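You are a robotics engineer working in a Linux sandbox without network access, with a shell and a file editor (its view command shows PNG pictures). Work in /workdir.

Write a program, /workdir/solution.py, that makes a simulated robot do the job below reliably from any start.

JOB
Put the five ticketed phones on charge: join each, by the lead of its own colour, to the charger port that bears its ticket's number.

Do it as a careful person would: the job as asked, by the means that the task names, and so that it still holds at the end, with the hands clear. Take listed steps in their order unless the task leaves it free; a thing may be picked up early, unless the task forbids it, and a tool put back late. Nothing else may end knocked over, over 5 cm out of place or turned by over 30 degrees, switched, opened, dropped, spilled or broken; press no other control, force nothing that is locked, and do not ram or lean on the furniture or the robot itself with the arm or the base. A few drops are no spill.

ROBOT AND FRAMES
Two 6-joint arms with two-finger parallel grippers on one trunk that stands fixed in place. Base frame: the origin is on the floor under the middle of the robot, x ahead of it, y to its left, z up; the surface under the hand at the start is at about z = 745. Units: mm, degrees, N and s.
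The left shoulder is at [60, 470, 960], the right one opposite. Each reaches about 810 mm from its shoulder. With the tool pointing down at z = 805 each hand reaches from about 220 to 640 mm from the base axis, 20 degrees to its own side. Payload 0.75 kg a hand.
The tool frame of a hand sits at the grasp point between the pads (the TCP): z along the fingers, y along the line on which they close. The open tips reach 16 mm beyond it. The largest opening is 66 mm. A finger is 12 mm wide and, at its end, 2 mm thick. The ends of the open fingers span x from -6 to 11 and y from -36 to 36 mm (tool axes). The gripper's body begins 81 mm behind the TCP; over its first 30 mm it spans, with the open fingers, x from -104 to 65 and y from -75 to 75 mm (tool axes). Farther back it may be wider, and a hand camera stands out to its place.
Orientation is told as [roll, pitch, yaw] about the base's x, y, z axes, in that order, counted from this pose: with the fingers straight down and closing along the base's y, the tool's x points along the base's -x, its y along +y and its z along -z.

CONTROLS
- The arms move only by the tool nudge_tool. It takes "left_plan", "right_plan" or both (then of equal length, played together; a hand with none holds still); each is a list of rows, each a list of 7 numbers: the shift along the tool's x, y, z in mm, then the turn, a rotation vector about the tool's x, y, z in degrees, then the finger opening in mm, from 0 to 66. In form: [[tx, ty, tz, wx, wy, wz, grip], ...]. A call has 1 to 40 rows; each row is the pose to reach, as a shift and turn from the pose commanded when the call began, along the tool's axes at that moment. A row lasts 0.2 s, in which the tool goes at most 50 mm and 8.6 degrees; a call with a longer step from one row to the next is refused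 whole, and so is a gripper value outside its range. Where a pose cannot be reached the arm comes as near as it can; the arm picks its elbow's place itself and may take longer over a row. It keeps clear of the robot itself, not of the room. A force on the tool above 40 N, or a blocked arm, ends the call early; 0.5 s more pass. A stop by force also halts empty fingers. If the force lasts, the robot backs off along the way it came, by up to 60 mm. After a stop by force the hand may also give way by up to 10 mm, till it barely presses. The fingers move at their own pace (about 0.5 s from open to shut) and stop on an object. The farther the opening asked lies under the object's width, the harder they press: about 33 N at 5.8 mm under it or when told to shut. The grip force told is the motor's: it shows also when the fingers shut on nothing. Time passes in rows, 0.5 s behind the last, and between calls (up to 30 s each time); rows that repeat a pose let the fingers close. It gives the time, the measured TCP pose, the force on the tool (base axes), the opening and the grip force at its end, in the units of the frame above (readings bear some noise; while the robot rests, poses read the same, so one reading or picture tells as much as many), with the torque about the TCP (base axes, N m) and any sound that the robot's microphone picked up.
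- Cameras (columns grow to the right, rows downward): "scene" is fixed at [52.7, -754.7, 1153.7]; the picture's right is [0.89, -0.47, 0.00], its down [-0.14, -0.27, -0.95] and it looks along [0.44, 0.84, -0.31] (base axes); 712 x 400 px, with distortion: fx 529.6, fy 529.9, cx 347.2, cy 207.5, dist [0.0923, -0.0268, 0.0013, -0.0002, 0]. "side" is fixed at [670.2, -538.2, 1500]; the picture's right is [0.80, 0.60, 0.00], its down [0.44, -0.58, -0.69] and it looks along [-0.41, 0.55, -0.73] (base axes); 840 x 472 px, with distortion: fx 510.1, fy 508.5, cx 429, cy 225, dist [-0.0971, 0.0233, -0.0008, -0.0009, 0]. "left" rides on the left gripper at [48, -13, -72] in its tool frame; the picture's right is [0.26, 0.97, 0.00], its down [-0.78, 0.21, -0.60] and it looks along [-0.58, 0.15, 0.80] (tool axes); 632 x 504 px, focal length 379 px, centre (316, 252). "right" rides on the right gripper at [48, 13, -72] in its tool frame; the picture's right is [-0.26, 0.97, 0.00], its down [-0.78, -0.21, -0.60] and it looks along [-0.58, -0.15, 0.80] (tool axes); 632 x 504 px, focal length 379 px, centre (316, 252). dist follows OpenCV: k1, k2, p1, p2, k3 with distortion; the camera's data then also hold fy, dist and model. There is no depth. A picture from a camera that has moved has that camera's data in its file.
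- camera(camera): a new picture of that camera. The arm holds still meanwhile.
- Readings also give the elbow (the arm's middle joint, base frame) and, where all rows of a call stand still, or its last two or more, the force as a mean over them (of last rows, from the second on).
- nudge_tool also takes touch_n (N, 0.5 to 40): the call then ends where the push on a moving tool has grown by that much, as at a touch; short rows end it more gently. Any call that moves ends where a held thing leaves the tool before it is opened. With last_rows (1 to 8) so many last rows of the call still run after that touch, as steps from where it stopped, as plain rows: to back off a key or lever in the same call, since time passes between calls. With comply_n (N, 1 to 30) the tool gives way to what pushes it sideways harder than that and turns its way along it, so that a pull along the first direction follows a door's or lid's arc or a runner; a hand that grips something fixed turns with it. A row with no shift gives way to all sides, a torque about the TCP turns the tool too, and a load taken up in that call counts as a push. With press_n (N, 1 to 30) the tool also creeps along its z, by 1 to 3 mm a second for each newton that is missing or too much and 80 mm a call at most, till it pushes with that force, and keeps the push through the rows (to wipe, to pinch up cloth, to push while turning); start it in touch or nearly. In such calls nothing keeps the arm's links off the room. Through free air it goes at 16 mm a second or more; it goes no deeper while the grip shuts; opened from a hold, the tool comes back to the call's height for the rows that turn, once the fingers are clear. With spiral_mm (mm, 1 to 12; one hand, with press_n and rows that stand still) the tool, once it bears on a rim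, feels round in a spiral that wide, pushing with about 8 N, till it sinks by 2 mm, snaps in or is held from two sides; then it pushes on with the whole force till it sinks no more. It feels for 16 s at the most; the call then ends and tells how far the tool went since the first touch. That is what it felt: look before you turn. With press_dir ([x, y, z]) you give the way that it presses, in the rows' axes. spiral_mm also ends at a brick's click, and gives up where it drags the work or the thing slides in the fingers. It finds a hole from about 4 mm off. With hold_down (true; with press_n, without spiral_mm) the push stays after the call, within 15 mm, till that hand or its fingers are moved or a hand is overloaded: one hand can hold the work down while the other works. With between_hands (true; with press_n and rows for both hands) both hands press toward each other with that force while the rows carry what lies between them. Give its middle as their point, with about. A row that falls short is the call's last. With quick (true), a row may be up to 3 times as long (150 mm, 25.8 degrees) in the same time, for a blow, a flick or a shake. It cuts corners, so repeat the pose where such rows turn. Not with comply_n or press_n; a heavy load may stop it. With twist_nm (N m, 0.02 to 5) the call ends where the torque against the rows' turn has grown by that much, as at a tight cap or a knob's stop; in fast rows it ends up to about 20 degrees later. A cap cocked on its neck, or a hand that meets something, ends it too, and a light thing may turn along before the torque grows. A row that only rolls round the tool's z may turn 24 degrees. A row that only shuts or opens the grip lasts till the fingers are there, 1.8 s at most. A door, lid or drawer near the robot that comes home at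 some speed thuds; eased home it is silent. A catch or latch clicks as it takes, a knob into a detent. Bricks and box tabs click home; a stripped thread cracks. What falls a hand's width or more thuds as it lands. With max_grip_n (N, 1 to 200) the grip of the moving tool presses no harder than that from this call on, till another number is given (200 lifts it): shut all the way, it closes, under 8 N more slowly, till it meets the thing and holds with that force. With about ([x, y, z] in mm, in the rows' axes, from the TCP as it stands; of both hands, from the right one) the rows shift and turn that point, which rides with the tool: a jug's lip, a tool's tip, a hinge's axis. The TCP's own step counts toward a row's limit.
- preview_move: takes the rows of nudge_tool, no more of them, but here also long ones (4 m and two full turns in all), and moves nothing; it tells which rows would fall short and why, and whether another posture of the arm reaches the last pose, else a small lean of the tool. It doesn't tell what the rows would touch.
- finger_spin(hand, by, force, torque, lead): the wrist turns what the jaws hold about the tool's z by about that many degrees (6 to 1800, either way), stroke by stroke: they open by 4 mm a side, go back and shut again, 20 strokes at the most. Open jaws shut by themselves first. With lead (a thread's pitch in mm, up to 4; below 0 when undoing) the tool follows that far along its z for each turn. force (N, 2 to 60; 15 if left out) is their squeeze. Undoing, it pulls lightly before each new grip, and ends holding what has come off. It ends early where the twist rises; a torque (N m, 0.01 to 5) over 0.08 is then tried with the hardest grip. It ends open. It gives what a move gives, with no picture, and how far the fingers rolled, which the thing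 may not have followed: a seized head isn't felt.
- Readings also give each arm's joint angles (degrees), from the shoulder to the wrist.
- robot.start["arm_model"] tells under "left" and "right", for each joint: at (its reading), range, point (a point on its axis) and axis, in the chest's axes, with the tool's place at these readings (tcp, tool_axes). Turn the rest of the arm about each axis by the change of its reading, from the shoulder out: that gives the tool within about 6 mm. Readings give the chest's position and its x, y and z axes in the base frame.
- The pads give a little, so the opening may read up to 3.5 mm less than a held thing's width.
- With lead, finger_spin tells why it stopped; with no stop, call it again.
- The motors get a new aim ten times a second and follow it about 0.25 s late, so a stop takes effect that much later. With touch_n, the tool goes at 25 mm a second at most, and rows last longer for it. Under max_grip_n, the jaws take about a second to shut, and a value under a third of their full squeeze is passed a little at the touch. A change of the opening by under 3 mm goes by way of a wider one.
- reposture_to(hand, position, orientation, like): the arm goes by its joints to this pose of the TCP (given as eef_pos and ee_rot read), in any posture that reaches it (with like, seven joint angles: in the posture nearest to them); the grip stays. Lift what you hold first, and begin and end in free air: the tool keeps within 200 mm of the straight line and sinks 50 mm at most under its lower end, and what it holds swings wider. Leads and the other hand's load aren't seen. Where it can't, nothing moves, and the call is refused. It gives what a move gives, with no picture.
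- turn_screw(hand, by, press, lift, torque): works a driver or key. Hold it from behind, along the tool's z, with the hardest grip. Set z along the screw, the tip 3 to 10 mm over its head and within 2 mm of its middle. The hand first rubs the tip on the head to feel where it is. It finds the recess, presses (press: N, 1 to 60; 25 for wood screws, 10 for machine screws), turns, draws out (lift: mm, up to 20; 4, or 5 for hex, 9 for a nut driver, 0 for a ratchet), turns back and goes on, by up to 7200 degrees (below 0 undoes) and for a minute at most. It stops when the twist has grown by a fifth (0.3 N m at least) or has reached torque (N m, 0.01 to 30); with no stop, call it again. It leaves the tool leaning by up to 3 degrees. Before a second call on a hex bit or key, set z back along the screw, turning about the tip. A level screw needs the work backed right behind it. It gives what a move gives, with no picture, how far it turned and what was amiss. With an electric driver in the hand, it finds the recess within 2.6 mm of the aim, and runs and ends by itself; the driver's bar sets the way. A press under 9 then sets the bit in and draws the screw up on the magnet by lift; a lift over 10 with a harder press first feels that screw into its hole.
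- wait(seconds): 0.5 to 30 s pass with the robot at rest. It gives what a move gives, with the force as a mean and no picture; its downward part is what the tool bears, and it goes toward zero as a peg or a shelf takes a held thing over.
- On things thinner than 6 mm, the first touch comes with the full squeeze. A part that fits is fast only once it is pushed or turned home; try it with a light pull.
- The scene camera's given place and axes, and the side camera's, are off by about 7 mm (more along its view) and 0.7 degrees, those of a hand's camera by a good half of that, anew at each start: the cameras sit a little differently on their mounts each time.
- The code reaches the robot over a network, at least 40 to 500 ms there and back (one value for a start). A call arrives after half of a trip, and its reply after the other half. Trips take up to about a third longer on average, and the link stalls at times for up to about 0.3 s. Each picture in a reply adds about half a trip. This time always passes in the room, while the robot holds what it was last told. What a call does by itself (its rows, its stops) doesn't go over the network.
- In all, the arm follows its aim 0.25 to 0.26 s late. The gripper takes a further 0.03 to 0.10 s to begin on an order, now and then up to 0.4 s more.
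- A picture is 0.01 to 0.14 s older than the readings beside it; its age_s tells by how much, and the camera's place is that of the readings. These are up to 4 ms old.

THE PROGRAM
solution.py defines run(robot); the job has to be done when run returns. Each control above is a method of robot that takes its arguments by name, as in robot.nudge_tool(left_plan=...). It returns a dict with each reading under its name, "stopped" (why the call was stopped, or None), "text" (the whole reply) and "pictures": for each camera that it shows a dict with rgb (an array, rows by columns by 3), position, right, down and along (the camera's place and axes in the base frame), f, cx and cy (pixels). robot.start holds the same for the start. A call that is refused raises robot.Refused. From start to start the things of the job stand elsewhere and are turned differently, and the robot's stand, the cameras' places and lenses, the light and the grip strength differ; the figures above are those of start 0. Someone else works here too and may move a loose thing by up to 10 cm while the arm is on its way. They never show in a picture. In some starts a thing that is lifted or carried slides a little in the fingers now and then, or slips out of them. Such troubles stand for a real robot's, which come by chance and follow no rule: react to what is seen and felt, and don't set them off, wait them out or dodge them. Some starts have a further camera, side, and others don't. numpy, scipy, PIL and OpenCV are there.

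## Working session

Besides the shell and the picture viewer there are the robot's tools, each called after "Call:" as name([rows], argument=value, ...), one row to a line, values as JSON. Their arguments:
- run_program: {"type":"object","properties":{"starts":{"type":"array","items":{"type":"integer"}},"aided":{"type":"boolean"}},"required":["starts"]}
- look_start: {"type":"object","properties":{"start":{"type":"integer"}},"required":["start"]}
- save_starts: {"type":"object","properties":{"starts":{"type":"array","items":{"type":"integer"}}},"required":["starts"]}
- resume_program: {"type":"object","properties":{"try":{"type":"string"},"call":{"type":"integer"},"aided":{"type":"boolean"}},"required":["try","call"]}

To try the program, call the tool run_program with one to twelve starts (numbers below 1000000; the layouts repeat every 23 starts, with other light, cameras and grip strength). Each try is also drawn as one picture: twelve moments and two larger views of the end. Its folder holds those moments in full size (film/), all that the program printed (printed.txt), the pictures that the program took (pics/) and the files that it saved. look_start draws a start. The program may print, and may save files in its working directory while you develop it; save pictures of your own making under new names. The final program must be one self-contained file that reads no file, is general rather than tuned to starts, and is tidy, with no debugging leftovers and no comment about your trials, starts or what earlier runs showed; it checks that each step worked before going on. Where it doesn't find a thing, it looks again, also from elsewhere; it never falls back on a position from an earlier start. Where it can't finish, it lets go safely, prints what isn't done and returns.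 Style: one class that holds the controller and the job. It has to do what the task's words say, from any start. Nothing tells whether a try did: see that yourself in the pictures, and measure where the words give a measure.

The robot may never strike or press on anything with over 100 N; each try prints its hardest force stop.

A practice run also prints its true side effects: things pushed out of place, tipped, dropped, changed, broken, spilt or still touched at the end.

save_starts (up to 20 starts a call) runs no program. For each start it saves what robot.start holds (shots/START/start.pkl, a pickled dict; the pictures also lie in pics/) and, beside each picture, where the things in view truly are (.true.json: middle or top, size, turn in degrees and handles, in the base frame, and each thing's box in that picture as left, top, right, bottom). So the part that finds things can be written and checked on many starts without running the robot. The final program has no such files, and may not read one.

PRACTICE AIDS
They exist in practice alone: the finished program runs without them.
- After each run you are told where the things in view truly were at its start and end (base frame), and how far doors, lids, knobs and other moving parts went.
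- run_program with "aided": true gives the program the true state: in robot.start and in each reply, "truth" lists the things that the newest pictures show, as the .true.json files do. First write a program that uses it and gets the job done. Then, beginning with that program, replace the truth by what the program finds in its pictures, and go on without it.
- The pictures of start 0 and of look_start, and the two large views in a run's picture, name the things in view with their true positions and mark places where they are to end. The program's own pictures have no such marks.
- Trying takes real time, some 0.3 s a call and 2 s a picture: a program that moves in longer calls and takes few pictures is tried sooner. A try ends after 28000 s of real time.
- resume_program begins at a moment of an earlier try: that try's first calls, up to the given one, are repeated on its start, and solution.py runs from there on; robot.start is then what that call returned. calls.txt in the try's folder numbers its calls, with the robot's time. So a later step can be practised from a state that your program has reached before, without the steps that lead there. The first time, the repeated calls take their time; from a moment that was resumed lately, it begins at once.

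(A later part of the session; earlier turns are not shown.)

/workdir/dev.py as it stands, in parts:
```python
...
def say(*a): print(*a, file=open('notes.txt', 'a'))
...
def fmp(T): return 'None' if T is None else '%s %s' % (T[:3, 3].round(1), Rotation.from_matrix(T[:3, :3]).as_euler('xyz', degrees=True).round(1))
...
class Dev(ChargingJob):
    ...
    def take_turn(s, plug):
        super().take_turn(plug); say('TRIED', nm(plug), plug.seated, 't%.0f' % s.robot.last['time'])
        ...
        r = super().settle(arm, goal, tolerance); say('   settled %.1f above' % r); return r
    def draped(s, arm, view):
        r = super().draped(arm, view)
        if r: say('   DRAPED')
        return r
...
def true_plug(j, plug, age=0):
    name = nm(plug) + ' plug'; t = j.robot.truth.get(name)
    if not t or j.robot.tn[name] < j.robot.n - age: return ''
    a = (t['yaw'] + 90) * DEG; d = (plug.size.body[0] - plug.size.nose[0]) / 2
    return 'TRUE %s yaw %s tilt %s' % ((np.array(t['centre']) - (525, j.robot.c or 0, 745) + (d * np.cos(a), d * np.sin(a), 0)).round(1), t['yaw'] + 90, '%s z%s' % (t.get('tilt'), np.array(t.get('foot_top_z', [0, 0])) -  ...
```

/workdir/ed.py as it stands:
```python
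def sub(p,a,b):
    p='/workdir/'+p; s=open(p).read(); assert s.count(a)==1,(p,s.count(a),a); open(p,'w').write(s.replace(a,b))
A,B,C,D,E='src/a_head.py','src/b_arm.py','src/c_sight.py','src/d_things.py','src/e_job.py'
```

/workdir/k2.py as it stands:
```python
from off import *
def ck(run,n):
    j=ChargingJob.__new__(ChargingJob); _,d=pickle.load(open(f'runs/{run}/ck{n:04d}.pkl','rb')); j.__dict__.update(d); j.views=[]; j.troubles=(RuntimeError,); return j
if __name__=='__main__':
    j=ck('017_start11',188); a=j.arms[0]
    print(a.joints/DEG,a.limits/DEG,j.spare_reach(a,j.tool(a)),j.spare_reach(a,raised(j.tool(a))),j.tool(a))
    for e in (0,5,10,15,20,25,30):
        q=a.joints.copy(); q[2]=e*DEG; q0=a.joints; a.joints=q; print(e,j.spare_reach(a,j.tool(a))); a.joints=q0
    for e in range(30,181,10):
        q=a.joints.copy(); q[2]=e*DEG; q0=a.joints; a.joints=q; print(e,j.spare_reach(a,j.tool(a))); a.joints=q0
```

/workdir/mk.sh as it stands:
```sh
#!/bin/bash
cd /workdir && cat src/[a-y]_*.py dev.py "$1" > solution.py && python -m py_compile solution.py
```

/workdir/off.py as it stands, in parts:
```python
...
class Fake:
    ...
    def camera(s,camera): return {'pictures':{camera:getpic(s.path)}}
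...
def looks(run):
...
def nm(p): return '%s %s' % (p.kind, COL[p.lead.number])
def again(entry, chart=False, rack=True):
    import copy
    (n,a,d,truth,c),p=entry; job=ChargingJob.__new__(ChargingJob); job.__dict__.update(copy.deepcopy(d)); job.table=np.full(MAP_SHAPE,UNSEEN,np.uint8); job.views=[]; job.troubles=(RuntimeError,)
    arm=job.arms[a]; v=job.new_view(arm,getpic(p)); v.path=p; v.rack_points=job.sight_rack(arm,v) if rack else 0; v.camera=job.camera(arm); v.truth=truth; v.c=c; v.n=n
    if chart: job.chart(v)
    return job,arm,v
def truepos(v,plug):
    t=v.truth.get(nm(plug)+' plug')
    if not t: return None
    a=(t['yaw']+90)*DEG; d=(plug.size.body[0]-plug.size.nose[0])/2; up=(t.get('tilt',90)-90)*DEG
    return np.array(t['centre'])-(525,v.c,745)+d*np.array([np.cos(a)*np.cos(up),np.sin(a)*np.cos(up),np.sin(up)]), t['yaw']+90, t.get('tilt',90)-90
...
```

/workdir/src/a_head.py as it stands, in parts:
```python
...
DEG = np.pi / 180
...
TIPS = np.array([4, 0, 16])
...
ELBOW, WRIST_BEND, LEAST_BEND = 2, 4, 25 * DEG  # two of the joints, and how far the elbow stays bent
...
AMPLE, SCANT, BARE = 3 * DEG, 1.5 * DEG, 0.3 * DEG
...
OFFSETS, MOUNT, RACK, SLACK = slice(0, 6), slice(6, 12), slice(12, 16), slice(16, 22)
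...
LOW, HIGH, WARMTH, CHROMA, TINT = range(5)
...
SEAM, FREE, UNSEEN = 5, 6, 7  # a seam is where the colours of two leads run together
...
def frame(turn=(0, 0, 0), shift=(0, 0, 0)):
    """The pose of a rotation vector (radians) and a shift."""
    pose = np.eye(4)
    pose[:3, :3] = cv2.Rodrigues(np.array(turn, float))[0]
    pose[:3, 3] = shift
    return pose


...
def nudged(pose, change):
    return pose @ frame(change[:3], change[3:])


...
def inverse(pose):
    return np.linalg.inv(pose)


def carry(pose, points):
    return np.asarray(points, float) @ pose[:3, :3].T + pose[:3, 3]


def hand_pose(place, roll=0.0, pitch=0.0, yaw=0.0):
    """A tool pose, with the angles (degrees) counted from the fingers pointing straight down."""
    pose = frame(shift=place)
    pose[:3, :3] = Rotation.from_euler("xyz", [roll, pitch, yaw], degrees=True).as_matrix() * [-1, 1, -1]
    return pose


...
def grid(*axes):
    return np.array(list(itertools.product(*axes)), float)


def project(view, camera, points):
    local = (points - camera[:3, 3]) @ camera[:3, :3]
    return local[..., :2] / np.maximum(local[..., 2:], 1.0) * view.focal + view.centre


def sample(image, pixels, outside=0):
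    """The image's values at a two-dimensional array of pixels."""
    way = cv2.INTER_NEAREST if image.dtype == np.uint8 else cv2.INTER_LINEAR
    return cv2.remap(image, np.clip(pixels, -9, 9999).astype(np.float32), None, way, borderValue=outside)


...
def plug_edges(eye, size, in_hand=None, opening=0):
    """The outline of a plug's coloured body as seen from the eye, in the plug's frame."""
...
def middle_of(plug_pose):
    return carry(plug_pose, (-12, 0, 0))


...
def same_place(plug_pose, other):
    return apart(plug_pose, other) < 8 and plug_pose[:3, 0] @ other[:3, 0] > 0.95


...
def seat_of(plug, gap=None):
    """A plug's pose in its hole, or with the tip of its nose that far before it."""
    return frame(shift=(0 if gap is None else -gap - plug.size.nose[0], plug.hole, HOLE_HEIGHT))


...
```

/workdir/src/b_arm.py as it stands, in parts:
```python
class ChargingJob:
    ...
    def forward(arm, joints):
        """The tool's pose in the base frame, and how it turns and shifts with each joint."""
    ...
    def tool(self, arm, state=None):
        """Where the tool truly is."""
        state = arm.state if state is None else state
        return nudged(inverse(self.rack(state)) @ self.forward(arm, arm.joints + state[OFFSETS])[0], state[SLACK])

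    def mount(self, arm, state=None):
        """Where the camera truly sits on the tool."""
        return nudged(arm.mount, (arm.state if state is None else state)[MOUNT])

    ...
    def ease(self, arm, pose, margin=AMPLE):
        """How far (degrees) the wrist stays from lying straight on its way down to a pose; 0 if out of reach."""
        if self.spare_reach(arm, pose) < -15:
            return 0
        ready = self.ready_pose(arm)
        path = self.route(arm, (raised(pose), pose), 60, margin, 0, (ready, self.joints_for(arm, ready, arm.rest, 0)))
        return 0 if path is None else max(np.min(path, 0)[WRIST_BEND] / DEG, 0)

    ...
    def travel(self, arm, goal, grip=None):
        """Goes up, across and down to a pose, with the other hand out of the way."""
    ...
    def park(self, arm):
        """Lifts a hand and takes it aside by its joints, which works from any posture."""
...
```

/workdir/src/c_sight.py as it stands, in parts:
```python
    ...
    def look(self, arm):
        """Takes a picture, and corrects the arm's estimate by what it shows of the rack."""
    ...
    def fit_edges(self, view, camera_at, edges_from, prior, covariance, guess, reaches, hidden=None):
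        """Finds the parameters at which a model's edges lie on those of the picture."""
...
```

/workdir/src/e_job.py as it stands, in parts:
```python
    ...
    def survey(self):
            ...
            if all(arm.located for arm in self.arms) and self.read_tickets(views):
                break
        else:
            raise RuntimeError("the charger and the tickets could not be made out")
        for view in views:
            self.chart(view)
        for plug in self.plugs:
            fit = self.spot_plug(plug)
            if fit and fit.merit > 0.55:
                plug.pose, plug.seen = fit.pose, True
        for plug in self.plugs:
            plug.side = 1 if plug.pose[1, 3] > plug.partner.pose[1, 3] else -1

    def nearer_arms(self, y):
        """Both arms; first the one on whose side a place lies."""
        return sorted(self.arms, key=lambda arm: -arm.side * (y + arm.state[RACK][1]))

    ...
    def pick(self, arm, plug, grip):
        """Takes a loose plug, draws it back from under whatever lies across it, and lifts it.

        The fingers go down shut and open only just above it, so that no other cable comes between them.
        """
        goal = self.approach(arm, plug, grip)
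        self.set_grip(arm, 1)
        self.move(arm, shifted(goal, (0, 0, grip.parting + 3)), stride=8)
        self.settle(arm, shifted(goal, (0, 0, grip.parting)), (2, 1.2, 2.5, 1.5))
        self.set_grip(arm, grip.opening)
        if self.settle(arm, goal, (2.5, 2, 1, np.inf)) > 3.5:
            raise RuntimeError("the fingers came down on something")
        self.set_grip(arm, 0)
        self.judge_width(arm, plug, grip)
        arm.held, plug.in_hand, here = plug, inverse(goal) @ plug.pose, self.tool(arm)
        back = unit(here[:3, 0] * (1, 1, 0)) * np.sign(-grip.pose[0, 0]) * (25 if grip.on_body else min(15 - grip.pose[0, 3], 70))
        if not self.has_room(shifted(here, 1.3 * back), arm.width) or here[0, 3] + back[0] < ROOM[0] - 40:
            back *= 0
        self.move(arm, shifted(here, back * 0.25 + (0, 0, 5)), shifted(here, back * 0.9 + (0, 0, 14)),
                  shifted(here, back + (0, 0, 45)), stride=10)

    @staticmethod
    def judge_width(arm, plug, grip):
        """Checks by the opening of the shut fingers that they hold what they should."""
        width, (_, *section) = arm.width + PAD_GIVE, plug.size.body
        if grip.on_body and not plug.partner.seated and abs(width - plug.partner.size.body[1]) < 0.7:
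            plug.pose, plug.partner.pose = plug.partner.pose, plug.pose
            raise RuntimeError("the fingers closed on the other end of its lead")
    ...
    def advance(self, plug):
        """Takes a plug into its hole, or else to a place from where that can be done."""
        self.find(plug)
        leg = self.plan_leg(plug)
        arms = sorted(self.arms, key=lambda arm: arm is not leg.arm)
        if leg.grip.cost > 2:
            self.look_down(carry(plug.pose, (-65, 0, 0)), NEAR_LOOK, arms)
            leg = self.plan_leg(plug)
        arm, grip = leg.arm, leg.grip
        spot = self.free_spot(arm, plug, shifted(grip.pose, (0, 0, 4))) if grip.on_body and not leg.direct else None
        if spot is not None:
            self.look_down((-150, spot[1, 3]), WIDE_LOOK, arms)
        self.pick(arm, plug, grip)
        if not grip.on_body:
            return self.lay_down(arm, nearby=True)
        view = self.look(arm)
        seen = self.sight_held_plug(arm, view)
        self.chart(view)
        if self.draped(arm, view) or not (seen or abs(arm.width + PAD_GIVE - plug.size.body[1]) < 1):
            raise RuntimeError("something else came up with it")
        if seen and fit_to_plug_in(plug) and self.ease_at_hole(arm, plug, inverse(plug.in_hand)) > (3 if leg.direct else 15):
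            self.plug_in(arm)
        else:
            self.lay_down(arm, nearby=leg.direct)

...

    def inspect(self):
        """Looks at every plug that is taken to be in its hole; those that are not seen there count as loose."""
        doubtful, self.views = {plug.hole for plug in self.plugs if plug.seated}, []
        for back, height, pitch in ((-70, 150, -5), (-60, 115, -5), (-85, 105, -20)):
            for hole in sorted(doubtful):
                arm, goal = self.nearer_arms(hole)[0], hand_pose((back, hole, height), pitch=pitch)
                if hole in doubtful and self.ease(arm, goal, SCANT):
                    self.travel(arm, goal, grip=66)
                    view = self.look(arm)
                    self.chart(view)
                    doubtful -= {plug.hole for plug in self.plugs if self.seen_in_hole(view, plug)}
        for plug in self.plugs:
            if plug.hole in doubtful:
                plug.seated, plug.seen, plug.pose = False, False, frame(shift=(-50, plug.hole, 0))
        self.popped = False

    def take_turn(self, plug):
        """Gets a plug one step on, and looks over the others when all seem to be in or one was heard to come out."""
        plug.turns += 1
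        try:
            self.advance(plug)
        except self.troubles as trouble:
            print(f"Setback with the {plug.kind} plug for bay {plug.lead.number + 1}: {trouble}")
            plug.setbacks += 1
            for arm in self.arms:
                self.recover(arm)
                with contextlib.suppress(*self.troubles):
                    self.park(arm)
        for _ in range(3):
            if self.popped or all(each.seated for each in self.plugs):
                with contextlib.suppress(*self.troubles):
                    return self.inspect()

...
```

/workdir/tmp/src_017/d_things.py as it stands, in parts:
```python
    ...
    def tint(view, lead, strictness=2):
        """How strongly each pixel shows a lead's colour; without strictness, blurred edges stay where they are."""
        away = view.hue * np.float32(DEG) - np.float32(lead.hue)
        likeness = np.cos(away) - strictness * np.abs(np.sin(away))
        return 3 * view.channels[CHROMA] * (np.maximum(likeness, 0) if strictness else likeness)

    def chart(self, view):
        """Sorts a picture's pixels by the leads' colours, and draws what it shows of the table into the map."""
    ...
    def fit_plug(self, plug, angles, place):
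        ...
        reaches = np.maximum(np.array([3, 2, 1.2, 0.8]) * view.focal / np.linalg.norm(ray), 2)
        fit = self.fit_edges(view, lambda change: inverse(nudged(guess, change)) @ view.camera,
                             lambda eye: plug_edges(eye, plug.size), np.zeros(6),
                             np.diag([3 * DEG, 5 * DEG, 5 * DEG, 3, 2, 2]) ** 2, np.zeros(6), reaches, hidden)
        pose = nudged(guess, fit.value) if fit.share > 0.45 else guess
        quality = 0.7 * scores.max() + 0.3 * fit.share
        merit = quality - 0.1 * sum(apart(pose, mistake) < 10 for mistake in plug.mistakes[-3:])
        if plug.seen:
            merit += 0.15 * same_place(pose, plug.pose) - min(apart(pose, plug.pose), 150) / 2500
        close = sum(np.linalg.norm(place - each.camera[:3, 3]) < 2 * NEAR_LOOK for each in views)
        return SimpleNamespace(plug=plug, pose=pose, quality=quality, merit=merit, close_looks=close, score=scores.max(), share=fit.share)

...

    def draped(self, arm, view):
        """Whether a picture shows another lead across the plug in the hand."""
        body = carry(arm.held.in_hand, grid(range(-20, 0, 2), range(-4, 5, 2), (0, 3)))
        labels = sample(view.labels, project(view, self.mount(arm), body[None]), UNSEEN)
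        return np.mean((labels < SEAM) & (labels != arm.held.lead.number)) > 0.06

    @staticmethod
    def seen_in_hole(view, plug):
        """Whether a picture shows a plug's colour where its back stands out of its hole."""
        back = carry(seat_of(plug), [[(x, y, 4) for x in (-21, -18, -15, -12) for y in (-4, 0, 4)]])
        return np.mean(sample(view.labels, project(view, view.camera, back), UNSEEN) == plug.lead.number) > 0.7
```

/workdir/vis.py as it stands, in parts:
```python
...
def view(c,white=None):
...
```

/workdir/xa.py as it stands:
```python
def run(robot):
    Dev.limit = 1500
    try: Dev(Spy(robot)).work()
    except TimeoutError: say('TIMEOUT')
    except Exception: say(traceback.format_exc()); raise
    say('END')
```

```bash
cd /workdir && python - <<'E'
from ed import *
sub(C if 'def seen_in_hole' in open(C).read() else D,'''    @staticmethod
    def seen_in_hole(view, plug):
        """Whether a picture shows a plug's colour where its back stands out of its hole."""
        back = carry(seat_of(plug), [[(x, y, 4) for x in (-21, -18, -15, -12) for y in (-4, 0, 4)]])
        return np.mean(sample(view.labels, project(view, view.camera, back), UNSEEN) == plug.lead.number) > 0.7
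''','''    def sight_seat(self, view, plug):
        """What a picture shows at a plug's hole: the shares of its colour and of bare ground, and its gap, if that is seen."""
        seats = [seat_of(plug) @ frame((0, 0, swing * DEG)) for swing in (0, -6, 6, -12, 12)]
        back = grid((-21, -18, -15, -12), (-4, 0, 4), (4,))
        labels = sample(view.labels, project(view, view.camera, np.array([carry(seat, back) for seat in seats])), UNSEEN)
        best = np.argmax(np.mean(labels == plug.lead.number, 1))
        view.channels[TINT] = self.tint(view, plug.lead)
        hidden = np.uint8((view.labels != FREE) & (view.labels != plug.lead.number)) | view.covered
        fit = self.fit_edges(view, lambda change: inverse(nudged(seats[best], change)) @ view.camera,
                             lambda eye: plug_edges(eye, plug.size), np.zeros(6),
                             np.diag([3 * DEG, 4 * DEG, 5 * DEG, 4, 1, 0.5]) ** 2, np.zeros(6), (12, 8, 5, 3, 2), hidden)
        return SimpleNamespace(own=np.mean(labels[best] == plug.lead.number), bare=np.mean(labels[best] == FREE),
                               gap=-fit.value[3] if fit.share > 0.45 else None, fit=fit)
''')
E
cat > m1.py <<'E'
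from off import *
import re
from multiprocessing import Pool
def f(run):
    out=[]; L=looks(run); on=False; ns=[]
    for l in open(f'runs/{run}/notes.txt'):
        if 'INSPECT' in l and l.startswith('CK'): on=True
        if l.startswith('INSPECTED'): on=False
        m=re.match(r'  #(\d+) look',l)
        if on and m: ns.append(int(m[1]))
    for n in ns:
        job,arm,v=again(L[n],chart=True)
        for p in job.plugs:
            u=project(v,v.camera,middle_of(seat_of(p))[None])[0]
            if not p.seated or np.any(u<15) or np.any(u>v.size-15): continue
            r=job.sight_seat(v,p); t=truepos(v,p)
            out.append((run,n,nm(p),r.own,r.bare,r.gap,r.fit.share,np.sqrt(r.fit.covariance[3,3]),np.linalg.norm(v.camera[:3,3]-seat_of(p)[:3,3]),None if t is None else (t[0]-seat_of(p)[:3,3],t[1],t[2])))
    return out
if __name__=='__main__':
    R=sum(Pool(6).map(f,[r.split('/')[1] for r in sorted(glob.glob(f'runs/{sys.argv[1]}_start*'))]),[])
    for r in R: print(r[0][4:],r[1],r[2],'own %.2f bare %.2f'%r[3:5],'gap',None if r[5] is None else round(r[5],1),'sh %.2f sd %.1f d %.0f'%r[6:9],r[9] and '%s %d %d'%(r[9][0].round(0),r[9][1],r[9][2]))
E
nproc; python m1.py 017 > tmp/m1.txt; wc -l tmp/m1.txt; head -130 tmp/m1.txt
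```

```text
2
366 tmp/m1.txt
start0 830 small purple own 1.00 bare 0.00 gap 1.2 sh 0.76 sd 0.5 d 217 [-0.  1. -1.] -3 3
start0 830 small green own 0.58 bare 0.42 gap None sh 0.00 sd 4.0 d 231 [-0.  1.  0.] -1 1
start0 832 small purple own 0.00 bare 1.00 gap None sh 0.00 sd 4.0 d 242 [-0.  1. -1.] -3 3
start0 832 small green own 1.00 bare 0.00 gap 0.1 sh 0.67 sd 0.7 d 219 [-0.  1.  0.] -1 1
start0 832 small blue own 0.00 bare 1.00 gap None sh 0.00 sd 4.0 d 231 [-0.  1.  0.] -3 0
start0 834 large purple own 1.00 bare 0.00 gap 0.1 sh 0.73 sd 0.6 d 247 [-1. -1.  0.] 3 2
start0 834 small purple own 1.00 bare 0.00 gap 0.9 sh 0.76 sd 1.1 d 287 [-0.  1. -1.] -3 3
start0 834 small green own 0.00 bare 1.00 gap None sh 0.00 sd 4.0 d 238 [-0.  1.  0.] -1 1
start0 834 large blue own 0.08 bare 0.92 gap None sh 0.00 sd 4.0 d 224 [-2.  1.  0.] -3 -4
start0 834 small blue own 1.00 bare 0.00 gap 0.6 sh 0.73 sd 0.5 d 216 [-0.  1.  0.] -3 0
start0 834 large red own 1.00 bare 0.00 gap 0.1 sh 0.83 sd 0.5 d 234 [-1. -0. -1.] -1 3
start0 836 large purple own 0.33 bare 0.67 gap 0.5 sh 0.80 sd 0.7 d 221 [-1. -1.  0.] 3 2
start0 836 large green own 0.33 bare 0.67 gap None sh 0.00 sd 4.0 d 231 [-1. -1. -1.] 2 3
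start0 836 small green own 1.00 bare 0.00 gap None sh 0.00 sd 4.0 d 274 [-0.  1.  0.] -1 1
start0 836 large blue own 1.00 bare 0.00 gap 0.3 sh 0.75 sd 0.5 d 216 [-2.  1.  0.] -3 -4
start0 836 small blue own 1.00 bare 0.00 gap 0.5 sh 0.69 sd 0.6 d 230 [-0.  1.  0.] -3 0
start0 836 large yellow own 1.00 bare 0.00 gap 0.7 sh 0.68 sd 0.8 d 243 [-1. -0. -1.] -2 3
start0 836 large red own 1.00 bare 0.00 gap 0.7 sh 0.89 sd 0.5 d 216 [-1. -0. -1.] -1 3
start0 839 large purple own 1.00 bare 0.00 gap 0.6 sh 0.84 sd 0.5 d 219 [-1. -1.  0.] 3 2
start0 839 large green own 1.00 bare 0.00 gap 0.4 sh 0.80 sd 0.5 d 219 [-1. -1. -1.] 2 3
start0 839 large blue own 0.08 bare 0.92 gap None sh 0.00 sd 4.0 d 232 [-2.  1.  0.] -3 -4
start0 839 large yellow own 1.00 bare 0.00 gap 0.6 sh 0.65 sd 0.5 d 223 [-1. -0. -1.] -2 3
start0 839 small yellow own 0.00 bare 1.00 gap None sh 0.00 sd 4.0 d 246 [-18.  -1.   0.] 181 1
start0 839 large red own 0.67 bare 0.33 gap None sh 0.36 sd 0.6 d 224 [-1. -0. -1.] -1 3
start0 839 small red own 1.00 bare 0.00 gap -0.1 sh 0.95 sd 0.8 d 298 [-0. -1.  0.] 2 1
start0 841 large green own 1.00 bare 0.00 gap 0.1 sh 0.78 sd 0.5 d 233 [-1. -1. -1.] 2 3
start0 841 large yellow own 0.17 bare 0.83 gap None sh 0.00 sd 4.0 d 222 [-1. -0. -1.] -2 3
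start0 841 small yellow own 1.00 bare 0.00 gap 0.1 sh 0.70 sd 0.6 d 214 [-18.  -1.   0.] 181 1
start0 841 small red own 0.67 bare 0.33 gap 1.0 sh 0.68 sd 0.6 d 234 [-0. -1.  0.] 2 1
start1 610 small purple own 1.00 bare 0.00 gap 0.4 sh 0.76 sd 0.6 d 220 [-0.  1.  0.] -1 1
start1 610 small green own 0.33 bare 0.67 gap None sh 0.00 sd 4.0 d 232 [-1. -0.  0.] -1 1
start1 612 small purple own 0.00 bare 1.00 gap None sh 0.00 sd 4.0 d 242 [-0.  1.  0.] -1 1
start1 612 small green own 1.00 bare 0.00 gap 0.6 sh 0.56 sd 0.7 d 220 [-1. -0.  0.] -1 1
start1 612 small blue own 0.00 bare 1.00 gap None sh 0.00 sd 4.0 d 233 [-1. -0.  0.] -1 2
start1 614 large purple own 1.00 bare 0.00 gap 0.0 sh 0.75 sd 0.6 d 251 [-1. -0.  0.] -2 1
start1 614 small purple own 1.00 bare 0.00 gap 0.3 sh 0.76 sd 1.1 d 291 [-0.  1.  0.] -1 1
start1 614 small green own 0.00 bare 1.00 gap None sh 0.00 sd 4.0 d 242 [-1. -0.  0.] -1 1
start1 614 large blue own 0.00 bare 1.00 gap None sh 0.00 sd 4.0 d 228 [-1.  0.  0.] 0 1
start1 614 small blue own 1.00 bare 0.00 gap 0.9 sh 0.81 sd 0.6 d 221 [-1. -0.  0.] -1 2
start1 614 large red own 0.75 bare 0.25 gap 1.0 sh 0.88 sd 0.6 d 238 [-2. -0.  0.] -1 2
start1 617 large purple own 1.00 bare 0.00 gap 0.2 sh 0.79 sd 0.5 d 240 [-1. -0.  0.] -2 1
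start1 617 large green own 0.58 bare 0.42 gap 0.8 sh 0.83 sd 0.8 d 251 [-1.  0.  0.] 0 2
start1 617 large blue own 1.00 bare 0.00 gap 0.3 sh 0.77 sd 0.5 d 228 [-1.  0.  0.] 0 1
start1 617 small blue own 0.75 bare 0.25 gap None sh 0.42 sd 0.8 d 234 [-1. -0.  0.] -1 2
start1 617 large yellow own 1.00 bare 0.00 gap -0.3 sh 0.85 sd 0.7 d 266 [-1.  0.  0.] 0 1
start1 617 small yellow own 1.00 bare 0.00 gap 0.7 sh 0.82 sd 0.5 d 307 [-0.  0.  0.] 3 1
start1 617 large red own 1.00 bare 0.00 gap 0.7 sh 0.77 sd 0.5 d 232 [-2. -0.  0.] -1 2
start1 619 large purple own 1.00 bare 0.00 gap 0.1 sh 0.81 sd 0.5 d 223 [-1. -0.  0.] -2 1
start1 619 large green own 1.00 bare 0.00 gap 0.4 sh 0.95 sd 0.5 d 221 [-1.  0.  0.] 0 2
start1 619 large blue own 1.00 bare 0.00 gap 0.0 sh 0.92 sd 0.6 d 238 [-1.  0.  0.] 0 1
start1 619 large yellow own 1.00 bare 0.00 gap 0.2 sh 0.67 sd 0.5 d 224 [-1.  0.  0.] 0 1
start1 619 small yellow own 0.50 bare 0.50 gap None sh 0.00 sd 4.0 d 244 [-0.  0.  0.] 3 1
start1 619 large red own 0.33 bare 0.67 gap 1.0 sh 0.77 sd 0.8 d 229 [-2. -0.  0.] -1 2
start1 619 small red own 1.00 bare 0.00 gap 0.8 sh 0.79 sd 0.5 d 294 [-0. -1.  0.] 5 1
start1 621 small yellow own 1.00 bare 0.00 gap 0.2 sh 0.72 sd 0.8 d 241 [-0.  0.  0.] 3 1
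start1 621 small red own 1.00 bare 0.00 gap 0.8 sh 0.76 sd 0.5 d 225 [-0. -1.  0.] 5 1
start10 551 small purple own 1.00 bare 0.00 gap 0.5 sh 0.81 sd 0.5 d 216 [-0. -0. -1.] -2 2
start10 551 small green own 0.67 bare 0.33 gap None sh 0.00 sd 4.0 d 229 [-0.  1.  0.] -1 1
start10 553 small purple own 0.00 bare 1.00 gap None sh 0.00 sd 4.0 d 240 [-0. -0. -1.] -2 2
start10 553 small green own 1.00 bare 0.00 gap 0.1 sh 0.83 sd 0.5 d 217 [-0.  1.  0.] -1 1
start10 553 small blue own 0.33 bare 0.67 gap None sh 0.00 sd 4.0 d 229 [-0. -1.  0.] 0 1
start10 556 large purple own 1.00 bare 0.00 gap 0.4 sh 0.91 sd 0.5 d 265 [-1.  0.  0.] 0 0
start10 556 large green own 1.00 bare 0.00 gap -0.1 sh 0.73 sd 0.5 d 282 [-1.  0.  0.] 0 0
start10 556 small green own 1.00 bare 0.00 gap None sh 0.44 sd 1.0 d 239 [-0.  1.  0.] -1 1
start10 556 large blue own 1.00 bare 0.00 gap 0.1 sh 0.72 sd 0.5 d 238 [-1.  0.  0.] 0 0
start10 556 small blue own 1.00 bare 0.00 gap 0.5 sh 0.92 sd 0.5 d 225 [-0. -1.  0.] 0 1
start10 556 large yellow own 1.00 bare 0.00 gap 1.0 sh 0.76 sd 0.4 d 302 [-2.  0.  0.] 0 1
start10 556 large red own 1.00 bare 0.00 gap 0.8 sh 0.77 sd 0.7 d 250 [-1. -0.  0.] -2 2
start10 558 large purple own 1.00 bare 0.00 gap 0.0 sh 0.77 sd 0.5 d 257 [-1.  0.  0.] 0 0
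start10 558 large green own 1.00 bare 0.00 gap -0.5 sh 0.63 sd 0.8 d 243 [-1.  0.  0.] 0 0
start10 558 large yellow own 0.50 bare 0.50 gap 0.5 sh 0.92 sd 0.8 d 233 [-2.  0.  0.] 0 1
start10 558 small yellow own 1.00 bare 0.00 gap 0.9 sh 0.81 sd 0.5 d 225 [-1. -1.  0.] 2 1
start10 558 small red own 0.17 bare 0.83 gap None sh 0.00 sd 4.0 d 244 [-0. -0.  0.] 5 1
start10 560 small yellow own 0.92 bare 0.08 gap 0.4 sh 0.64 sd 1.0 d 239 [-1. -1.  0.] 2 1
start10 560 small red own 1.00 bare 0.00 gap 0.7 sh 0.84 sd 0.5 d 225 [-0. -0.  0.] 5 1
start2 601 small purple own 1.00 bare 0.00 gap 0.1 sh 0.81 sd 0.6 d 216 [-0.  1.  0.] -1 1
start2 601 small green own 0.08 bare 0.92 gap None sh 0.00 sd 4.0 d 231 [-1. -1. -1.] 2 2
start2 603 small purple own 0.00 bare 1.00 gap None sh 0.00 sd 4.0 d 238 [-0.  1.  0.] -1 1
start2 603 small green own 1.00 bare 0.00 gap 1.4 sh 0.81 sd 0.5 d 215 [-1. -1. -1.] 2 2
start2 603 small blue own 0.00 bare 1.00 gap None sh 0.00 sd 4.0 d 228 [-1. -0.  0.] -1 2
start2 605 large purple own 1.00 bare 0.00 gap 0.4 sh 0.81 sd 0.5 d 246 [-2.  0.  0.] 2 1
start2 605 small purple own 1.00 bare 0.00 gap 0.1 sh 0.62 sd 4.0 d 286 [-0.  1.  0.] -1 1
start2 605 small green own 0.00 bare 1.00 gap None sh 0.00 sd 4.0 d 237 [-1. -1. -1.] 2 2
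start2 605 large blue own 0.17 bare 0.83 gap None sh 0.00 sd 4.0 d 222 [-1. -1.  0.] 2 2
start2 605 small blue own 1.00 bare 0.00 gap 1.2 sh 0.84 sd 0.5 d 215 [-1. -0.  0.] -1 2
start2 605 large red own 0.75 bare 0.25 gap -0.5 sh 0.73 sd 0.5 d 232 [-1. -0.  0.] -2 1
start2 608 large purple own 1.00 bare 0.00 gap 0.8 sh 0.79 sd 0.5 d 215 [-2.  0.  0.] 2 1
start2 608 large green own 1.00 bare 0.00 gap 0.9 sh 0.76 sd 0.5 d 223 [-2. -1. -1.] 3 2
start2 608 large blue own 1.00 bare 0.00 gap 0.9 sh 0.88 sd 0.5 d 212 [-1. -1.  0.] 2 2
start2 608 small blue own 0.75 bare 0.25 gap 0.7 sh 0.67 sd 0.9 d 229 [-1. -0.  0.] -1 2
start2 608 large yellow own 0.00 bare 1.00 gap None sh 0.00 sd 4.0 d 234 [-2.  0.  0.] 0 2
start2 608 small yellow own 1.00 bare 0.00 gap 0.1 sh 0.53 sd 0.8 d 271 [-0.  0.  0.] 2 2
start2 608 large red own 1.00 bare 0.00 gap 0.5 sh 0.73 sd 0.5 d 211 [-1. -0.  0.] -2 1
start2 610 large purple own 0.58 bare 0.42 gap None sh 0.00 sd 4.0 d 214 [-2.  0.  0.] 2 1
start2 610 large green own 1.00 bare 0.00 gap 1.1 sh 0.70 sd 0.5 d 209 [-2. -1. -1.] 3 2
start2 610 large blue own 1.00 bare 0.00 gap 0.6 sh 0.84 sd 0.4 d 237 [-1. -1.  0.] 2 2
start2 610 large yellow own 1.00 bare 0.00 gap 1.0 sh 0.80 sd 0.5 d 208 [-2.  0.  0.] 0 2
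start2 610 small yellow own 1.00 bare 0.00 gap 0.8 sh 0.81 sd 0.5 d 222 [-0.  0.  0.] 2 2
start2 610 large red own 1.00 bare 0.00 gap 0.2 sh 0.81 sd 0.7 d 224 [-1. -0.  0.] -2 1
start2 610 small red own 1.00 bare 0.00 gap 0.3 sh 0.77 sd 0.9 d 267 [-1. -1.  0.] 5 0
start2 612 small yellow own 0.58 bare 0.42 gap None sh 0.00 sd 4.0 d 227 [-0.  0.  0.] 2 2
start2 612 small red own 1.00 bare 0.00 gap 0.8 sh 0.76 sd 0.5 d 212 [-1. -1.  0.] 5 0
start3 627 small purple own 1.00 bare 0.00 gap 0.7 sh 0.81 sd 0.5 d 222 [-0.  1.  0.] -2 2
start3 627 small green own 0.58 bare 0.42 gap 0.8 sh 0.64 sd 0.8 d 235 [-1.  1.  0.] -2 1
start3 629 small purple own 0.00 bare 1.00 gap None sh 0.00 sd 4.0 d 245 [-0.  1.  0.] -2 2
start3 629 small green own 1.00 bare 0.00 gap 1.2 sh 0.83 sd 0.5 d 223 [-1.  1.  0.] -2 1
start3 629 small blue own 0.75 bare 0.25 gap 0.2 sh 0.69 sd 0.8 d 235 [-18.   0.   0.] 180 2
start3 632 large purple own 1.00 bare 0.00 gap 0.4 sh 0.88 sd 0.5 d 233 [-1.  0.  0.] 1 1
start3 632 large green own 0.25 bare 0.75 gap 0.1 sh 0.86 sd 0.8 d 245 [-1. -1. -0.] 1 -1
start3 632 large blue own 1.00 bare 0.00 gap 0.7 sh 0.93 sd 0.5 d 220 [-1.  0.  0.] 0 1
start3 632 small blue own 0.00 bare 1.00 gap None sh 0.00 sd 4.0 d 225 [-18.   0.   0.] 180 2
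start3 632 large yellow own 0.33 bare 0.67 gap 0.2 sh 0.89 sd 0.7 d 261 [-2. -1. -0.] 2 -2
start3 632 small yellow own 1.00 bare 0.00 gap -0.4 sh 0.96 sd 0.8 d 303 [-0. -1.  0.] 3 0
start3 632 large red own 1.00 bare 0.00 gap 0.9 sh 0.77 sd 0.5 d 225 [-2. -0.  0.] -1 1
start3 634 large purple own 1.00 bare 0.00 gap 0.5 sh 0.86 sd 0.5 d 218 [-1.  0.  0.] 1 1
start3 634 large green own 1.00 bare 0.00 gap -0.2 sh 0.89 sd 0.5 d 218 [-1. -1. -0.] 1 -1
start3 634 large blue own 0.92 bare 0.08 gap 0.3 sh 0.84 sd 0.7 d 231 [-1.  0.  0.] 0 1
start3 634 large yellow own 1.00 bare 0.00 gap 0.6 sh 0.81 sd 0.5 d 222 [-2. -1. -0.] 2 -2
start3 634 small yellow own 0.00 bare 1.00 gap None sh 0.00 sd 4.0 d 245 [-0. -1.  0.] 3 0
start3 634 large red own 0.00 bare 1.00 gap None sh 0.00 sd 4.0 d 223 [-2. -0.  0.] -1 1
start3 634 small red own 1.00 bare 0.00 gap 0.6 sh 0.79 sd 0.9 d 298 [-0. -1.  0.] 2 1
start4 608 small purple own 1.00 bare 0.00 gap 0.4 sh 0.92 sd 0.5 d 221 [-0.  1.  0.] -1 2
start4 608 small green own 0.42 bare 0.58 gap None sh 0.00 sd 4.0 d 235 [-0.  0.  0.] -4 2
start4 610 small purple own 0.00 bare 1.00 gap None sh 0.00 sd 4.0 d 242 [-0.  1.  0.] -1 2
start4 610 small green own 1.00 bare 0.00 gap 0.7 sh 0.72 sd 0.5 d 219 [-0.  0.  0.] -4 2
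start4 610 small blue own 0.00 bare 1.00 gap None sh 0.00 sd 4.0 d 231 [-0.  1.  0.] -2 2
start4 612 large purple own 1.00 bare 0.00 gap -0.3 sh 0.75 sd 0.6 d 247 [-1.  0.  0.] 0 0
start4 612 small purple own 0.92 bare 0.08 gap None sh 0.00 sd 4.0 d 289 [-0.  1.  0.] -1 2
start4 612 small green own 0.00 bare 1.00 gap None sh 0.00 sd 4.0 d 239 [-0.  0.  0.] -4 2
start4 612 large blue own 0.00 bare 1.00 gap None sh 0.00 sd 4.0 d 224 [-2. -0.  0.] -1 1
```

```bash
cd /workdir && python - <<'E'
import re,numpy as np
R=[l for l in open('tmp/m1.txt')]
g=[(float(re.search(r'gap (\S+)',l)[1]),float(re.search(r'sd (\S+)',l)[1]),l) for l in R if 'gap None' not in l]
a=np.array([x[0] for x in g if x[1]<0.75]); print(len(a),a.mean(),a.std(),a.min(),a.max())
for x in g:
    if x[0]>1.4 or x[0]<-1: print(x[2],end='')
print()
for l in R:
    if re.match(r'start(5|6|9) ',l) and ('small green' in l or 'start9' in l): print(l,end='')
E
```

```text
180 0.55 0.48619840486049404 -0.5 1.6
start4 621 small red own 1.00 bare 0.00 gap 1.5 sh 0.92 sd 0.5 d 215 [-1. -1.  0.] 10 0
start4 625 small red own 1.00 bare 0.00 gap 1.5 sh 0.86 sd 0.7 d 192 [-1. -1.  0.] 10 0
start5 752 small yellow own 1.00 bare 0.00 gap 1.6 sh 0.81 sd 0.5 d 224 [-19.  -0.  -1.] 181 3
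start5 861 small yellow own 1.00 bare 0.00 gap 1.5 sh 0.78 sd 0.5 d 223 [-19.  -0.  -1.] 181 3
start6 746 small green own 1.00 bare 0.00 gap 1.5 sh 0.97 sd 0.5 d 224 [-1.  2.  0.] -9 1
start6 748 large red own 1.00 bare 0.00 gap 1.6 sh 0.79 sd 0.7 d 238 [-2.  0. -1.] -6 3
start6 758 small green own 1.00 bare 0.00 gap 1.6 sh 0.83 sd 0.8 d 199 [-1.  2.  0.] -9 1
start6 785 large red own 0.33 bare 0.67 gap 1.6 sh 0.83 sd 0.7 d 240 [-2.  0. -1.] -6 3
start7 774 large red own 1.00 bare 0.00 gap 1.6 sh 0.86 sd 0.7 d 195 [-2.  0. -1.] 3 3

start5 745 small green own 0.50 bare 0.50 gap None sh 0.00 sd 4.0 d 238 [-1.  1. -0.] -11 -1
start5 747 small green own 1.00 bare 0.00 gap 1.4 sh 0.88 sd 0.5 d 225 [-1.  1. -0.] -11 -1
start5 757 small green own 1.00 bare 0.00 gap 1.2 sh 0.75 sd 0.6 d 189 [-1.  1. -0.] -11 -1
start5 759 small green own 1.00 bare 0.00 gap 1.3 sh 0.90 sd 0.8 d 202 [-1.  1. -0.] -11 -1
start5 854 small green own 0.92 bare 0.08 gap None sh 0.00 sd 4.0 d 238 [-0.  1. -1.] -1 3
start5 856 small green own 0.00 bare 1.00 gap None sh 0.00 sd 4.0 d 244 [-0.  1. -1.] -1 3
start6 744 small green own 0.50 bare 0.50 gap None sh 0.00 sd 4.0 d 235 [-1.  2.  0.] -9 1
start6 746 small green own 1.00 bare 0.00 gap 1.5 sh 0.97 sd 0.5 d 224 [-1.  2.  0.] -9 1
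start6 748 small green own 0.00 bare 1.00 gap None sh 0.00 sd 4.0 d 245 [-1.  2.  0.] -9 1
start6 756 small green own 1.00 bare 0.00 gap 1.3 sh 0.83 sd 0.5 d 189 [-1.  2.  0.] -9 1
start6 758 small green own 1.00 bare 0.00 gap 1.6 sh 0.83 sd 0.8 d 199 [-1.  2.  0.] -9 1
start6 760 small green own 0.50 bare 0.50 gap -0.2 sh 0.67 sd 1.6 d 266 [-1.  2.  0.] -9 1
start9 614 small purple own 1.00 bare 0.00 gap 1.1 sh 0.76 sd 0.5 d 217 [-1.  1.  0.] -4 1
start9 616 large purple own 1.00 bare 0.00 gap 0.2 sh 0.88 sd 0.6 d 247 [-1. -1.  0.] 3 0
start9 616 small purple own 1.00 bare 0.00 gap 0.7 sh 0.72 sd 0.9 d 292 [-1.  1.  0.] -4 1
start9 616 large blue own 0.00 bare 1.00 gap None sh 0.00 sd 4.0 d 225 [-1.  0.  0.] 1 1
start9 616 small blue own 1.00 bare 0.00 gap 0.5 sh 0.78 sd 0.6 d 219 [-0. -0.  0.] -1 0
start9 616 large red own 0.58 bare 0.42 gap None sh 0.00 sd 4.0 d 234 [-1. -0. -1.] -1 2
start9 619 large purple own 1.00 bare 0.00 gap 0.8 sh 0.81 sd 0.5 d 222 [-1. -1.  0.] 3 0
start9 619 large green own 1.00 bare 0.00 gap 0.3 sh 0.81 sd 0.5 d 229 [-1.  0.  0.] 2 1
start9 619 large blue own 1.00 bare 0.00 gap 0.4 sh 0.88 sd 0.5 d 220 [-1.  0.  0.] 1 1
start9 619 small blue own 0.42 bare 0.58 gap None sh 0.00 sd 4.0 d 238 [-0. -0.  0.] -1 0
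start9 619 large yellow own 0.00 bare 1.00 gap None sh 0.00 sd 4.0 d 240 [-46.  -5. -36.] 4 -12
start9 619 small yellow own 0.00 bare 1.00 gap None sh 0.00 sd 4.0 d 275 [-64. -58. -34.] 16 -6
start9 619 large red own 1.00 bare 0.00 gap 1.0 sh 0.80 sd 0.5 d 219 [-1. -0. -1.] -1 2
start9 621 large purple own 0.50 bare 0.50 gap None sh 0.00 sd 4.0 d 225 [-1. -1.  0.] 3 0
start9 621 large green own 1.00 bare 0.00 gap 0.2 sh 0.77 sd 0.5 d 219 [-1.  0.  0.] 2 1
start9 621 large blue own 1.00 bare 0.00 gap -0.1 sh 0.77 sd 0.6 d 247 [-1.  0.  0.] 1 1
start9 621 large yellow own 0.00 bare 1.00 gap None sh 0.00 sd 4.0 d 218 [-46.  -5. -36.] 4 -12
start9 621 small yellow own 0.00 bare 1.00 gap None sh 0.00 sd 4.0 d 231 [-64. -58. -34.] 16 -6
start9 621 large red own 0.50 bare 0.50 gap 0.3 sh 0.85 sd 0.7 d 234 [-1. -0. -1.] -1 2
start9 621 small red own 1.00 bare 0.00 gap 0.4 sh 0.88 sd 1.0 d 274 [-1.  0.  0.] 1 1
start9 623 large purple own 1.00 bare 0.00 gap 0.5 sh 0.91 sd 0.6 d 248 [-1. -1.  0.] 3 0
start9 623 large green own 0.92 bare 0.08 gap -0.1 sh 0.83 sd 0.6 d 235 [-1.  0.  0.] 2 1
start9 623 large yellow own 0.00 bare 1.00 gap None sh 0.00 sd 4.0 d 225 [-46.  -5. -36.] 4 -12
start9 623 small yellow own 0.00 bare 1.00 gap None sh 0.00 sd 4.0 d 217 [-64. -58. -34.] 16 -6
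start9 623 small red own 0.00 bare 1.00 gap None sh 0.00 sd 4.0 d 238 [-1.  0.  0.] 1 1
start9 625 large purple own 0.33 bare 0.67 gap None sh 0.00 sd 4.0 d 192 [-1. -1.  0.] 3 0
start9 625 large green own 1.00 bare 0.00 gap 0.1 sh 0.79 sd 0.5 d 187 [-1.  0.  0.] 2 1
start9 625 large yellow own 0.00 bare 1.00 gap None sh 0.00 sd 4.0 d 186 [-46.  -5. -36.] 4 -12
start9 625 small yellow own 0.00 bare 1.00 gap None sh 0.00 sd 4.0 d 201 [-64. -58. -34.] 16 -6
start9 625 large red own 0.00 bare 1.00 gap None sh 0.00 sd 4.0 d 203 [-1. -0. -1.] -1 2
start9 625 small red own 1.00 bare 0.00 gap 0.7 sh 0.61 sd 0.8 d 250 [-1.  0.  0.] 1 1
start9 627 large green own 0.50 bare 0.50 gap -0.1 sh 0.77 sd 0.6 d 207 [-1.  0.  0.] 2 1
start9 627 large yellow own 0.00 bare 1.00 gap None sh 0.00 sd 4.0 d 196 [-46.  -5. -36.] 4 -12
start9 627 small yellow own 0.00 bare 1.00 gap None sh 0.00 sd 4.0 d 187 [-64. -58. -34.] 16 -6
start9 627 small red own 0.00 bare 1.00 gap None sh 0.00 sd 4.0 d 211 [-1.  0.  0.] 1 1
start9 629 large purple own 0.50 bare 0.50 gap None sh 0.00 sd 4.0 d 206 [-1. -1.  0.] 3 0
start9 629 large green own 1.00 bare 0.00 gap 0.2 sh 0.84 sd 0.7 d 201 [-1.  0.  0.] 2 1
start9 629 large yellow own 0.00 bare 1.00 gap None sh 0.00 sd 4.0 d 200 [-46.  -5. -36.] 4 -12
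start9 629 small yellow own 0.17 bare 0.83 gap None sh 0.00 sd 4.0 d 214 [-64. -58. -34.] 16 -6
start9 629 large red own 0.00 bare 1.00 gap None sh 0.00 sd 4.0 d 216 [-1. -0. -1.] -1 2
start9 629 small red own 0.33 bare 0.67 gap None sh 0.00 sd 4.0 d 260 [-1.  0.  0.] 1 1
start9 631 large green own 0.08 bare 0.92 gap None sh 0.00 sd 4.0 d 219 [-1.  0.  0.] 2 1
start9 631 large yellow own 0.00 bare 1.00 gap None sh 0.00 sd 4.0 d 207 [-46.  -5. -36.] 4 -12
start9 631 small yellow own 0.08 bare 0.92 gap None sh 0.00 sd 4.0 d 198 [-64. -58. -34.] 16 -6
start9 631 small red own 0.00 bare 1.00 gap None sh 0.00 sd 4.0 d 220 [-1.  0.  0.] 1 1
```

```bash
cd /workdir && python - <<'E'
from ed import *
s=open(D).read(); i=s.index('    def draped(self, arm, view):')
open(D,'w').write(s[:i]+'''    def draped(self, arm, view, lead, points):
        """Whether a picture shows another lead at some points that ride with the tool."""
        labels = sample(view.labels, project(view, self.mount(arm), points[None]), UNSEEN)
        return np.mean((labels < SEAM) & (labels != lead.number)) > 0.06

    def sight_seat(self, view, plug):
        """What a picture shows at a plug's hole: how much more of its colour than of bare ground, and its gap or None."""
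        seats = [seat_of(plug) @ frame((0, 0, swing * DEG)) for swing in (0, -6, 6, -12, 12)]
        backs = np.array([carry(seat, grid((-21, -18, -15, -12), (-4, 0, 4), (4,))) for seat in seats])
        shown = np.where(view.covered > 0, np.uint8(UNSEEN), view.labels)
        labels = sample(shown, project(view, view.camera, backs), UNSEEN)
        presence = np.mean(labels == plug.lead.number, 1) - np.mean(labels == FREE, 1)
        seat, view.channels[TINT] = seats[presence.argmax()], self.tint(view, plug.lead)
        fit = self.fit_edges(view, lambda change: inverse(nudged(seat, change)) @ view.camera,
                             lambda eye: plug_edges(eye, plug.size), np.zeros(6),
                             np.diag([3 * DEG, 4 * DEG, 5 * DEG, 4, 1, 0.5]) ** 2, np.zeros(6), (12, 8, 5, 3, 2),
                             np.uint8((shown != FREE) & (shown != plug.lead.number)))
        return presence.max(), -fit.value[3] if fit.share > 0.5 and fit.covariance[3, 3] < 1 else None
''')
s=open(E).read(); i=s.index('    def inspect(self):'); k=s.index('    def take_turn(self, plug):')
open(E,'w').write(s[:i]+'''    def is_home(self, plug):
        """Looks whether a plug still sits fully in its hole; where other leads hide it, its snap is trusted."""
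        arm, evidence = self.nearer_arms(plug.hole)[0], 0
        for back, height, pitch in ((-70, 150, -5), (-60, 115, -5), (-85, 105, -20)):
            goal = hand_pose((back, plug.hole, height), pitch=pitch)
            if self.ease(arm, goal, SCANT):
                self.travel(arm, goal, grip=66)
                view = self.look(arm)
                self.chart(view)
                presence, gap = self.sight_seat(view, plug)
                if gap is not None and gap < (2.0 if self.popped else 2.6):
                    return True
                evidence += presence if gap is None else -2
        return evidence > -0.7

    def inspect(self):
        """Looks at every plug that is taken to be in its hole; those that are not count as loose again."""
        self.views = []
        for plug in sorted(self.plugs, key=lambda plug: plug.hole):
            if plug.seated and not self.is_home(plug):
                plug.seated, plug.seen, plug.pose = False, False, frame(shift=(-50, plug.hole, 0))
        self.popped = False

'''+s[k:])
sub(E,'''        self.judge_width(arm, plug, grip)
''','''        self.judge_width(arm, plug, grip)
        if not grip.on_body:
            view = self.look(arm)
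            self.chart(view)
            if self.draped(arm, view, plug.lead, grid(range(10, 17), (-1, 0, 1), (14,))):
                raise RuntimeError("the fingers closed on another lead")
''')
sub(E,'''        if self.draped(arm, view) or not''','''        body = carry(plug.in_hand, grid(range(-20, 0, 2), range(-4, 5, 2), (0, 3)))
        if self.draped(arm, view, plug.lead, body) or not''')
sub(E,"if fit and fit.merit > 0.55:","if fit and fit.merit > 0.6:")
sub(D,"merit += 0.15 * same_place(pose, plug.pose) - min","merit += 0.15 * (same_place(pose, plug.pose) and quality > 0.6) - min")
sub('dev.py','''    def draped(s, arm, view):
        r = super().draped(arm, view)''','''    def sight_seat(s, view, plug):
        r = super().sight_seat(view, plug); say('   seat', nm(plug), r, true_plug(s, plug)); return r
    def draped(s, *a):
        r = super().draped(*a)''')
sub('xa.py','1500','2200')
E
./mk.sh xa.py && cat h8.py && python - <<'E'
import sys; sys.path.insert(0,'/workdir')
from k2 import *
# replay the stuck states offline with a fake follow
def fake(j):
    def follow(arm,path):
        arm.joints=np.array(path[-1]); T=[j.forward(arm,q+arm.state[OFFSETS])[0] for q in path]
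        print('   follow',len(path),'z min',round(min(carry(t,TIPS)[2] for t in T)-745),'max step',round(max([np.linalg.norm(a[:3,3]-b[:3,3]) for a,b in zip(T,T[1:])]+[0])),'end',fmp(j.tool(arm))[:30],(arm.joints/DEG).round())
    j.follow=follow
    for a in j.arms: a.limits[0,ELBOW]=LEAST_BEND
j=ck('017_start11',188); fake(j); a=j.arms[0]; print(a.joints/DEG); j.park(a)
j=ck('017_start11',188); fake(j); a=j.arms[0]; j.travel(a,hand_pose((-200,-20,125)))
j=ck('017_start11',188); fake(j); a=j.arms[1]; j.travel(a,hand_pose((-200,-20,125)))
j.travel(a,hand_pose((-100,-300,30),yaw=170)); j.park(a)
E
```

```text
from off import *
import copy
for run in sys.argv[1:]:
    L=looks(run); ns=sorted(L); 
    first=[n for n in ns if not L[n][0][2]['plugs']]
    nxt=[n for n in ns if L[n][0][2]['plugs']][0]
    job=None; views=[]; truth={}
    for n in first:
        job,arm,v=again(L[n]); views.append(v); truth.update(v.truth)
    views=[v for v in views if v.rack_points]
    print(run,len(views),job.read_tickets(views),[round(float(l.strength),2) for l in job.leads])
    t0=time.process_time()
    for v in views: job.chart(v)
    print('chart',time.process_time()-t0)
    v.truth=truth
    for p in job.plugs:
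        t0=time.process_time(); f=job.spot_plug(p)
        if f and f.merit>.55: p.pose,p.seen=f.pose,True
        T=truepos(v,p)
        print('  ',nm(p),f and (fmp(f.pose),round(f.quality,2)),T and (T[0].round(1),round(T[1])),'%.1fs'%(time.process_time()-t0), '' if f and T and np.linalg.norm((f.pose[:3,3]-T[0])[:2])<6 else 'BAD')
    for plug in job.plugs: plug.side = 1 if plug.pose[1, 3] > plug.partner.pose[1, 3] else -1
    print([nm(p) for p in job.working_order()])
    job.views=job.views
    for p in job.plugs:
        t0=time.process_time()
        try:
            l=job.plan_leg(p); s='%s %s cost %.1f grip %.1f %s %s'%(l.arm.name,'direct' if l.direct else 'relay',l.cost,l.grip.cost,l.grip.on_body,l.grip.pose[:3,3])
            t1=time.process_time()
            if not l.direct:
                p.in_hand=inverse(l.grip.pose); lp=laying_pose(p,24)
                s+=' spot '+fmp(job.free_spot(l.arm,p,lp))+' lay '+str(lp[:3,3])+' %.1fs'%(time.process_time()-t1)
        except RuntimeError as e: s=repr(e); t1=time.process_time()
        print('  ',nm(p),s,'%.1fs'%(t1-t0))
[ 59.45  70.37  21.22 -17.81 101.91 125.63]
   follow 15 z min 87 max step 16 end [-99.8 159.7 213.2] [ 172.2    [ 39.  24.  77. -10.  86.  68.]
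   follow 15 z min 199 max step 17 end [-206.7  319.9  217. ] [ 180.  [ 21. -11. 122.  -3.  71.  19.]
   follow 15 z min 67 max step 20 end [-200.  -20.  125.] [-180.     [59. 37. 71. -3. 73. 57.]
   follow 15 z min 87 max step 16 end [-99.8 159.7 213.2] [ 172.2    [ 39.  24.  77. -10.  86.  68.]
   follow 15 z min 199 max step 17 end [-206.7  319.9  217. ] [ 180.  [ 21. -11. 122.  -3.  71.  19.]
   follow 14 z min 110 max step 34 end [-200.  -20.  125.] [ 180.     [62. 51. 46.  1. 83. 63.]
   follow 18 z min 98 max step 10 end [-141.4 -184.1  113.3] [-180.  [ 46.  29.  87.   1.  63. -53.]
   follow 18 z min 15 max step 25 end [-100. -300.   30.] [-180.   - [  31.   32.  102.    1.   46. -138.]
   follow 18 z min 53 max step 37 end [-142.9 -363.7  172.4] [180.   [ 26.   6. 111.   1.  63. -58.]
   follow 17 z min 161 max step 6 end [-203.7 -423.   213.7] [ 180.  [ 21. -12. 123.   1.  68.  22.]
```

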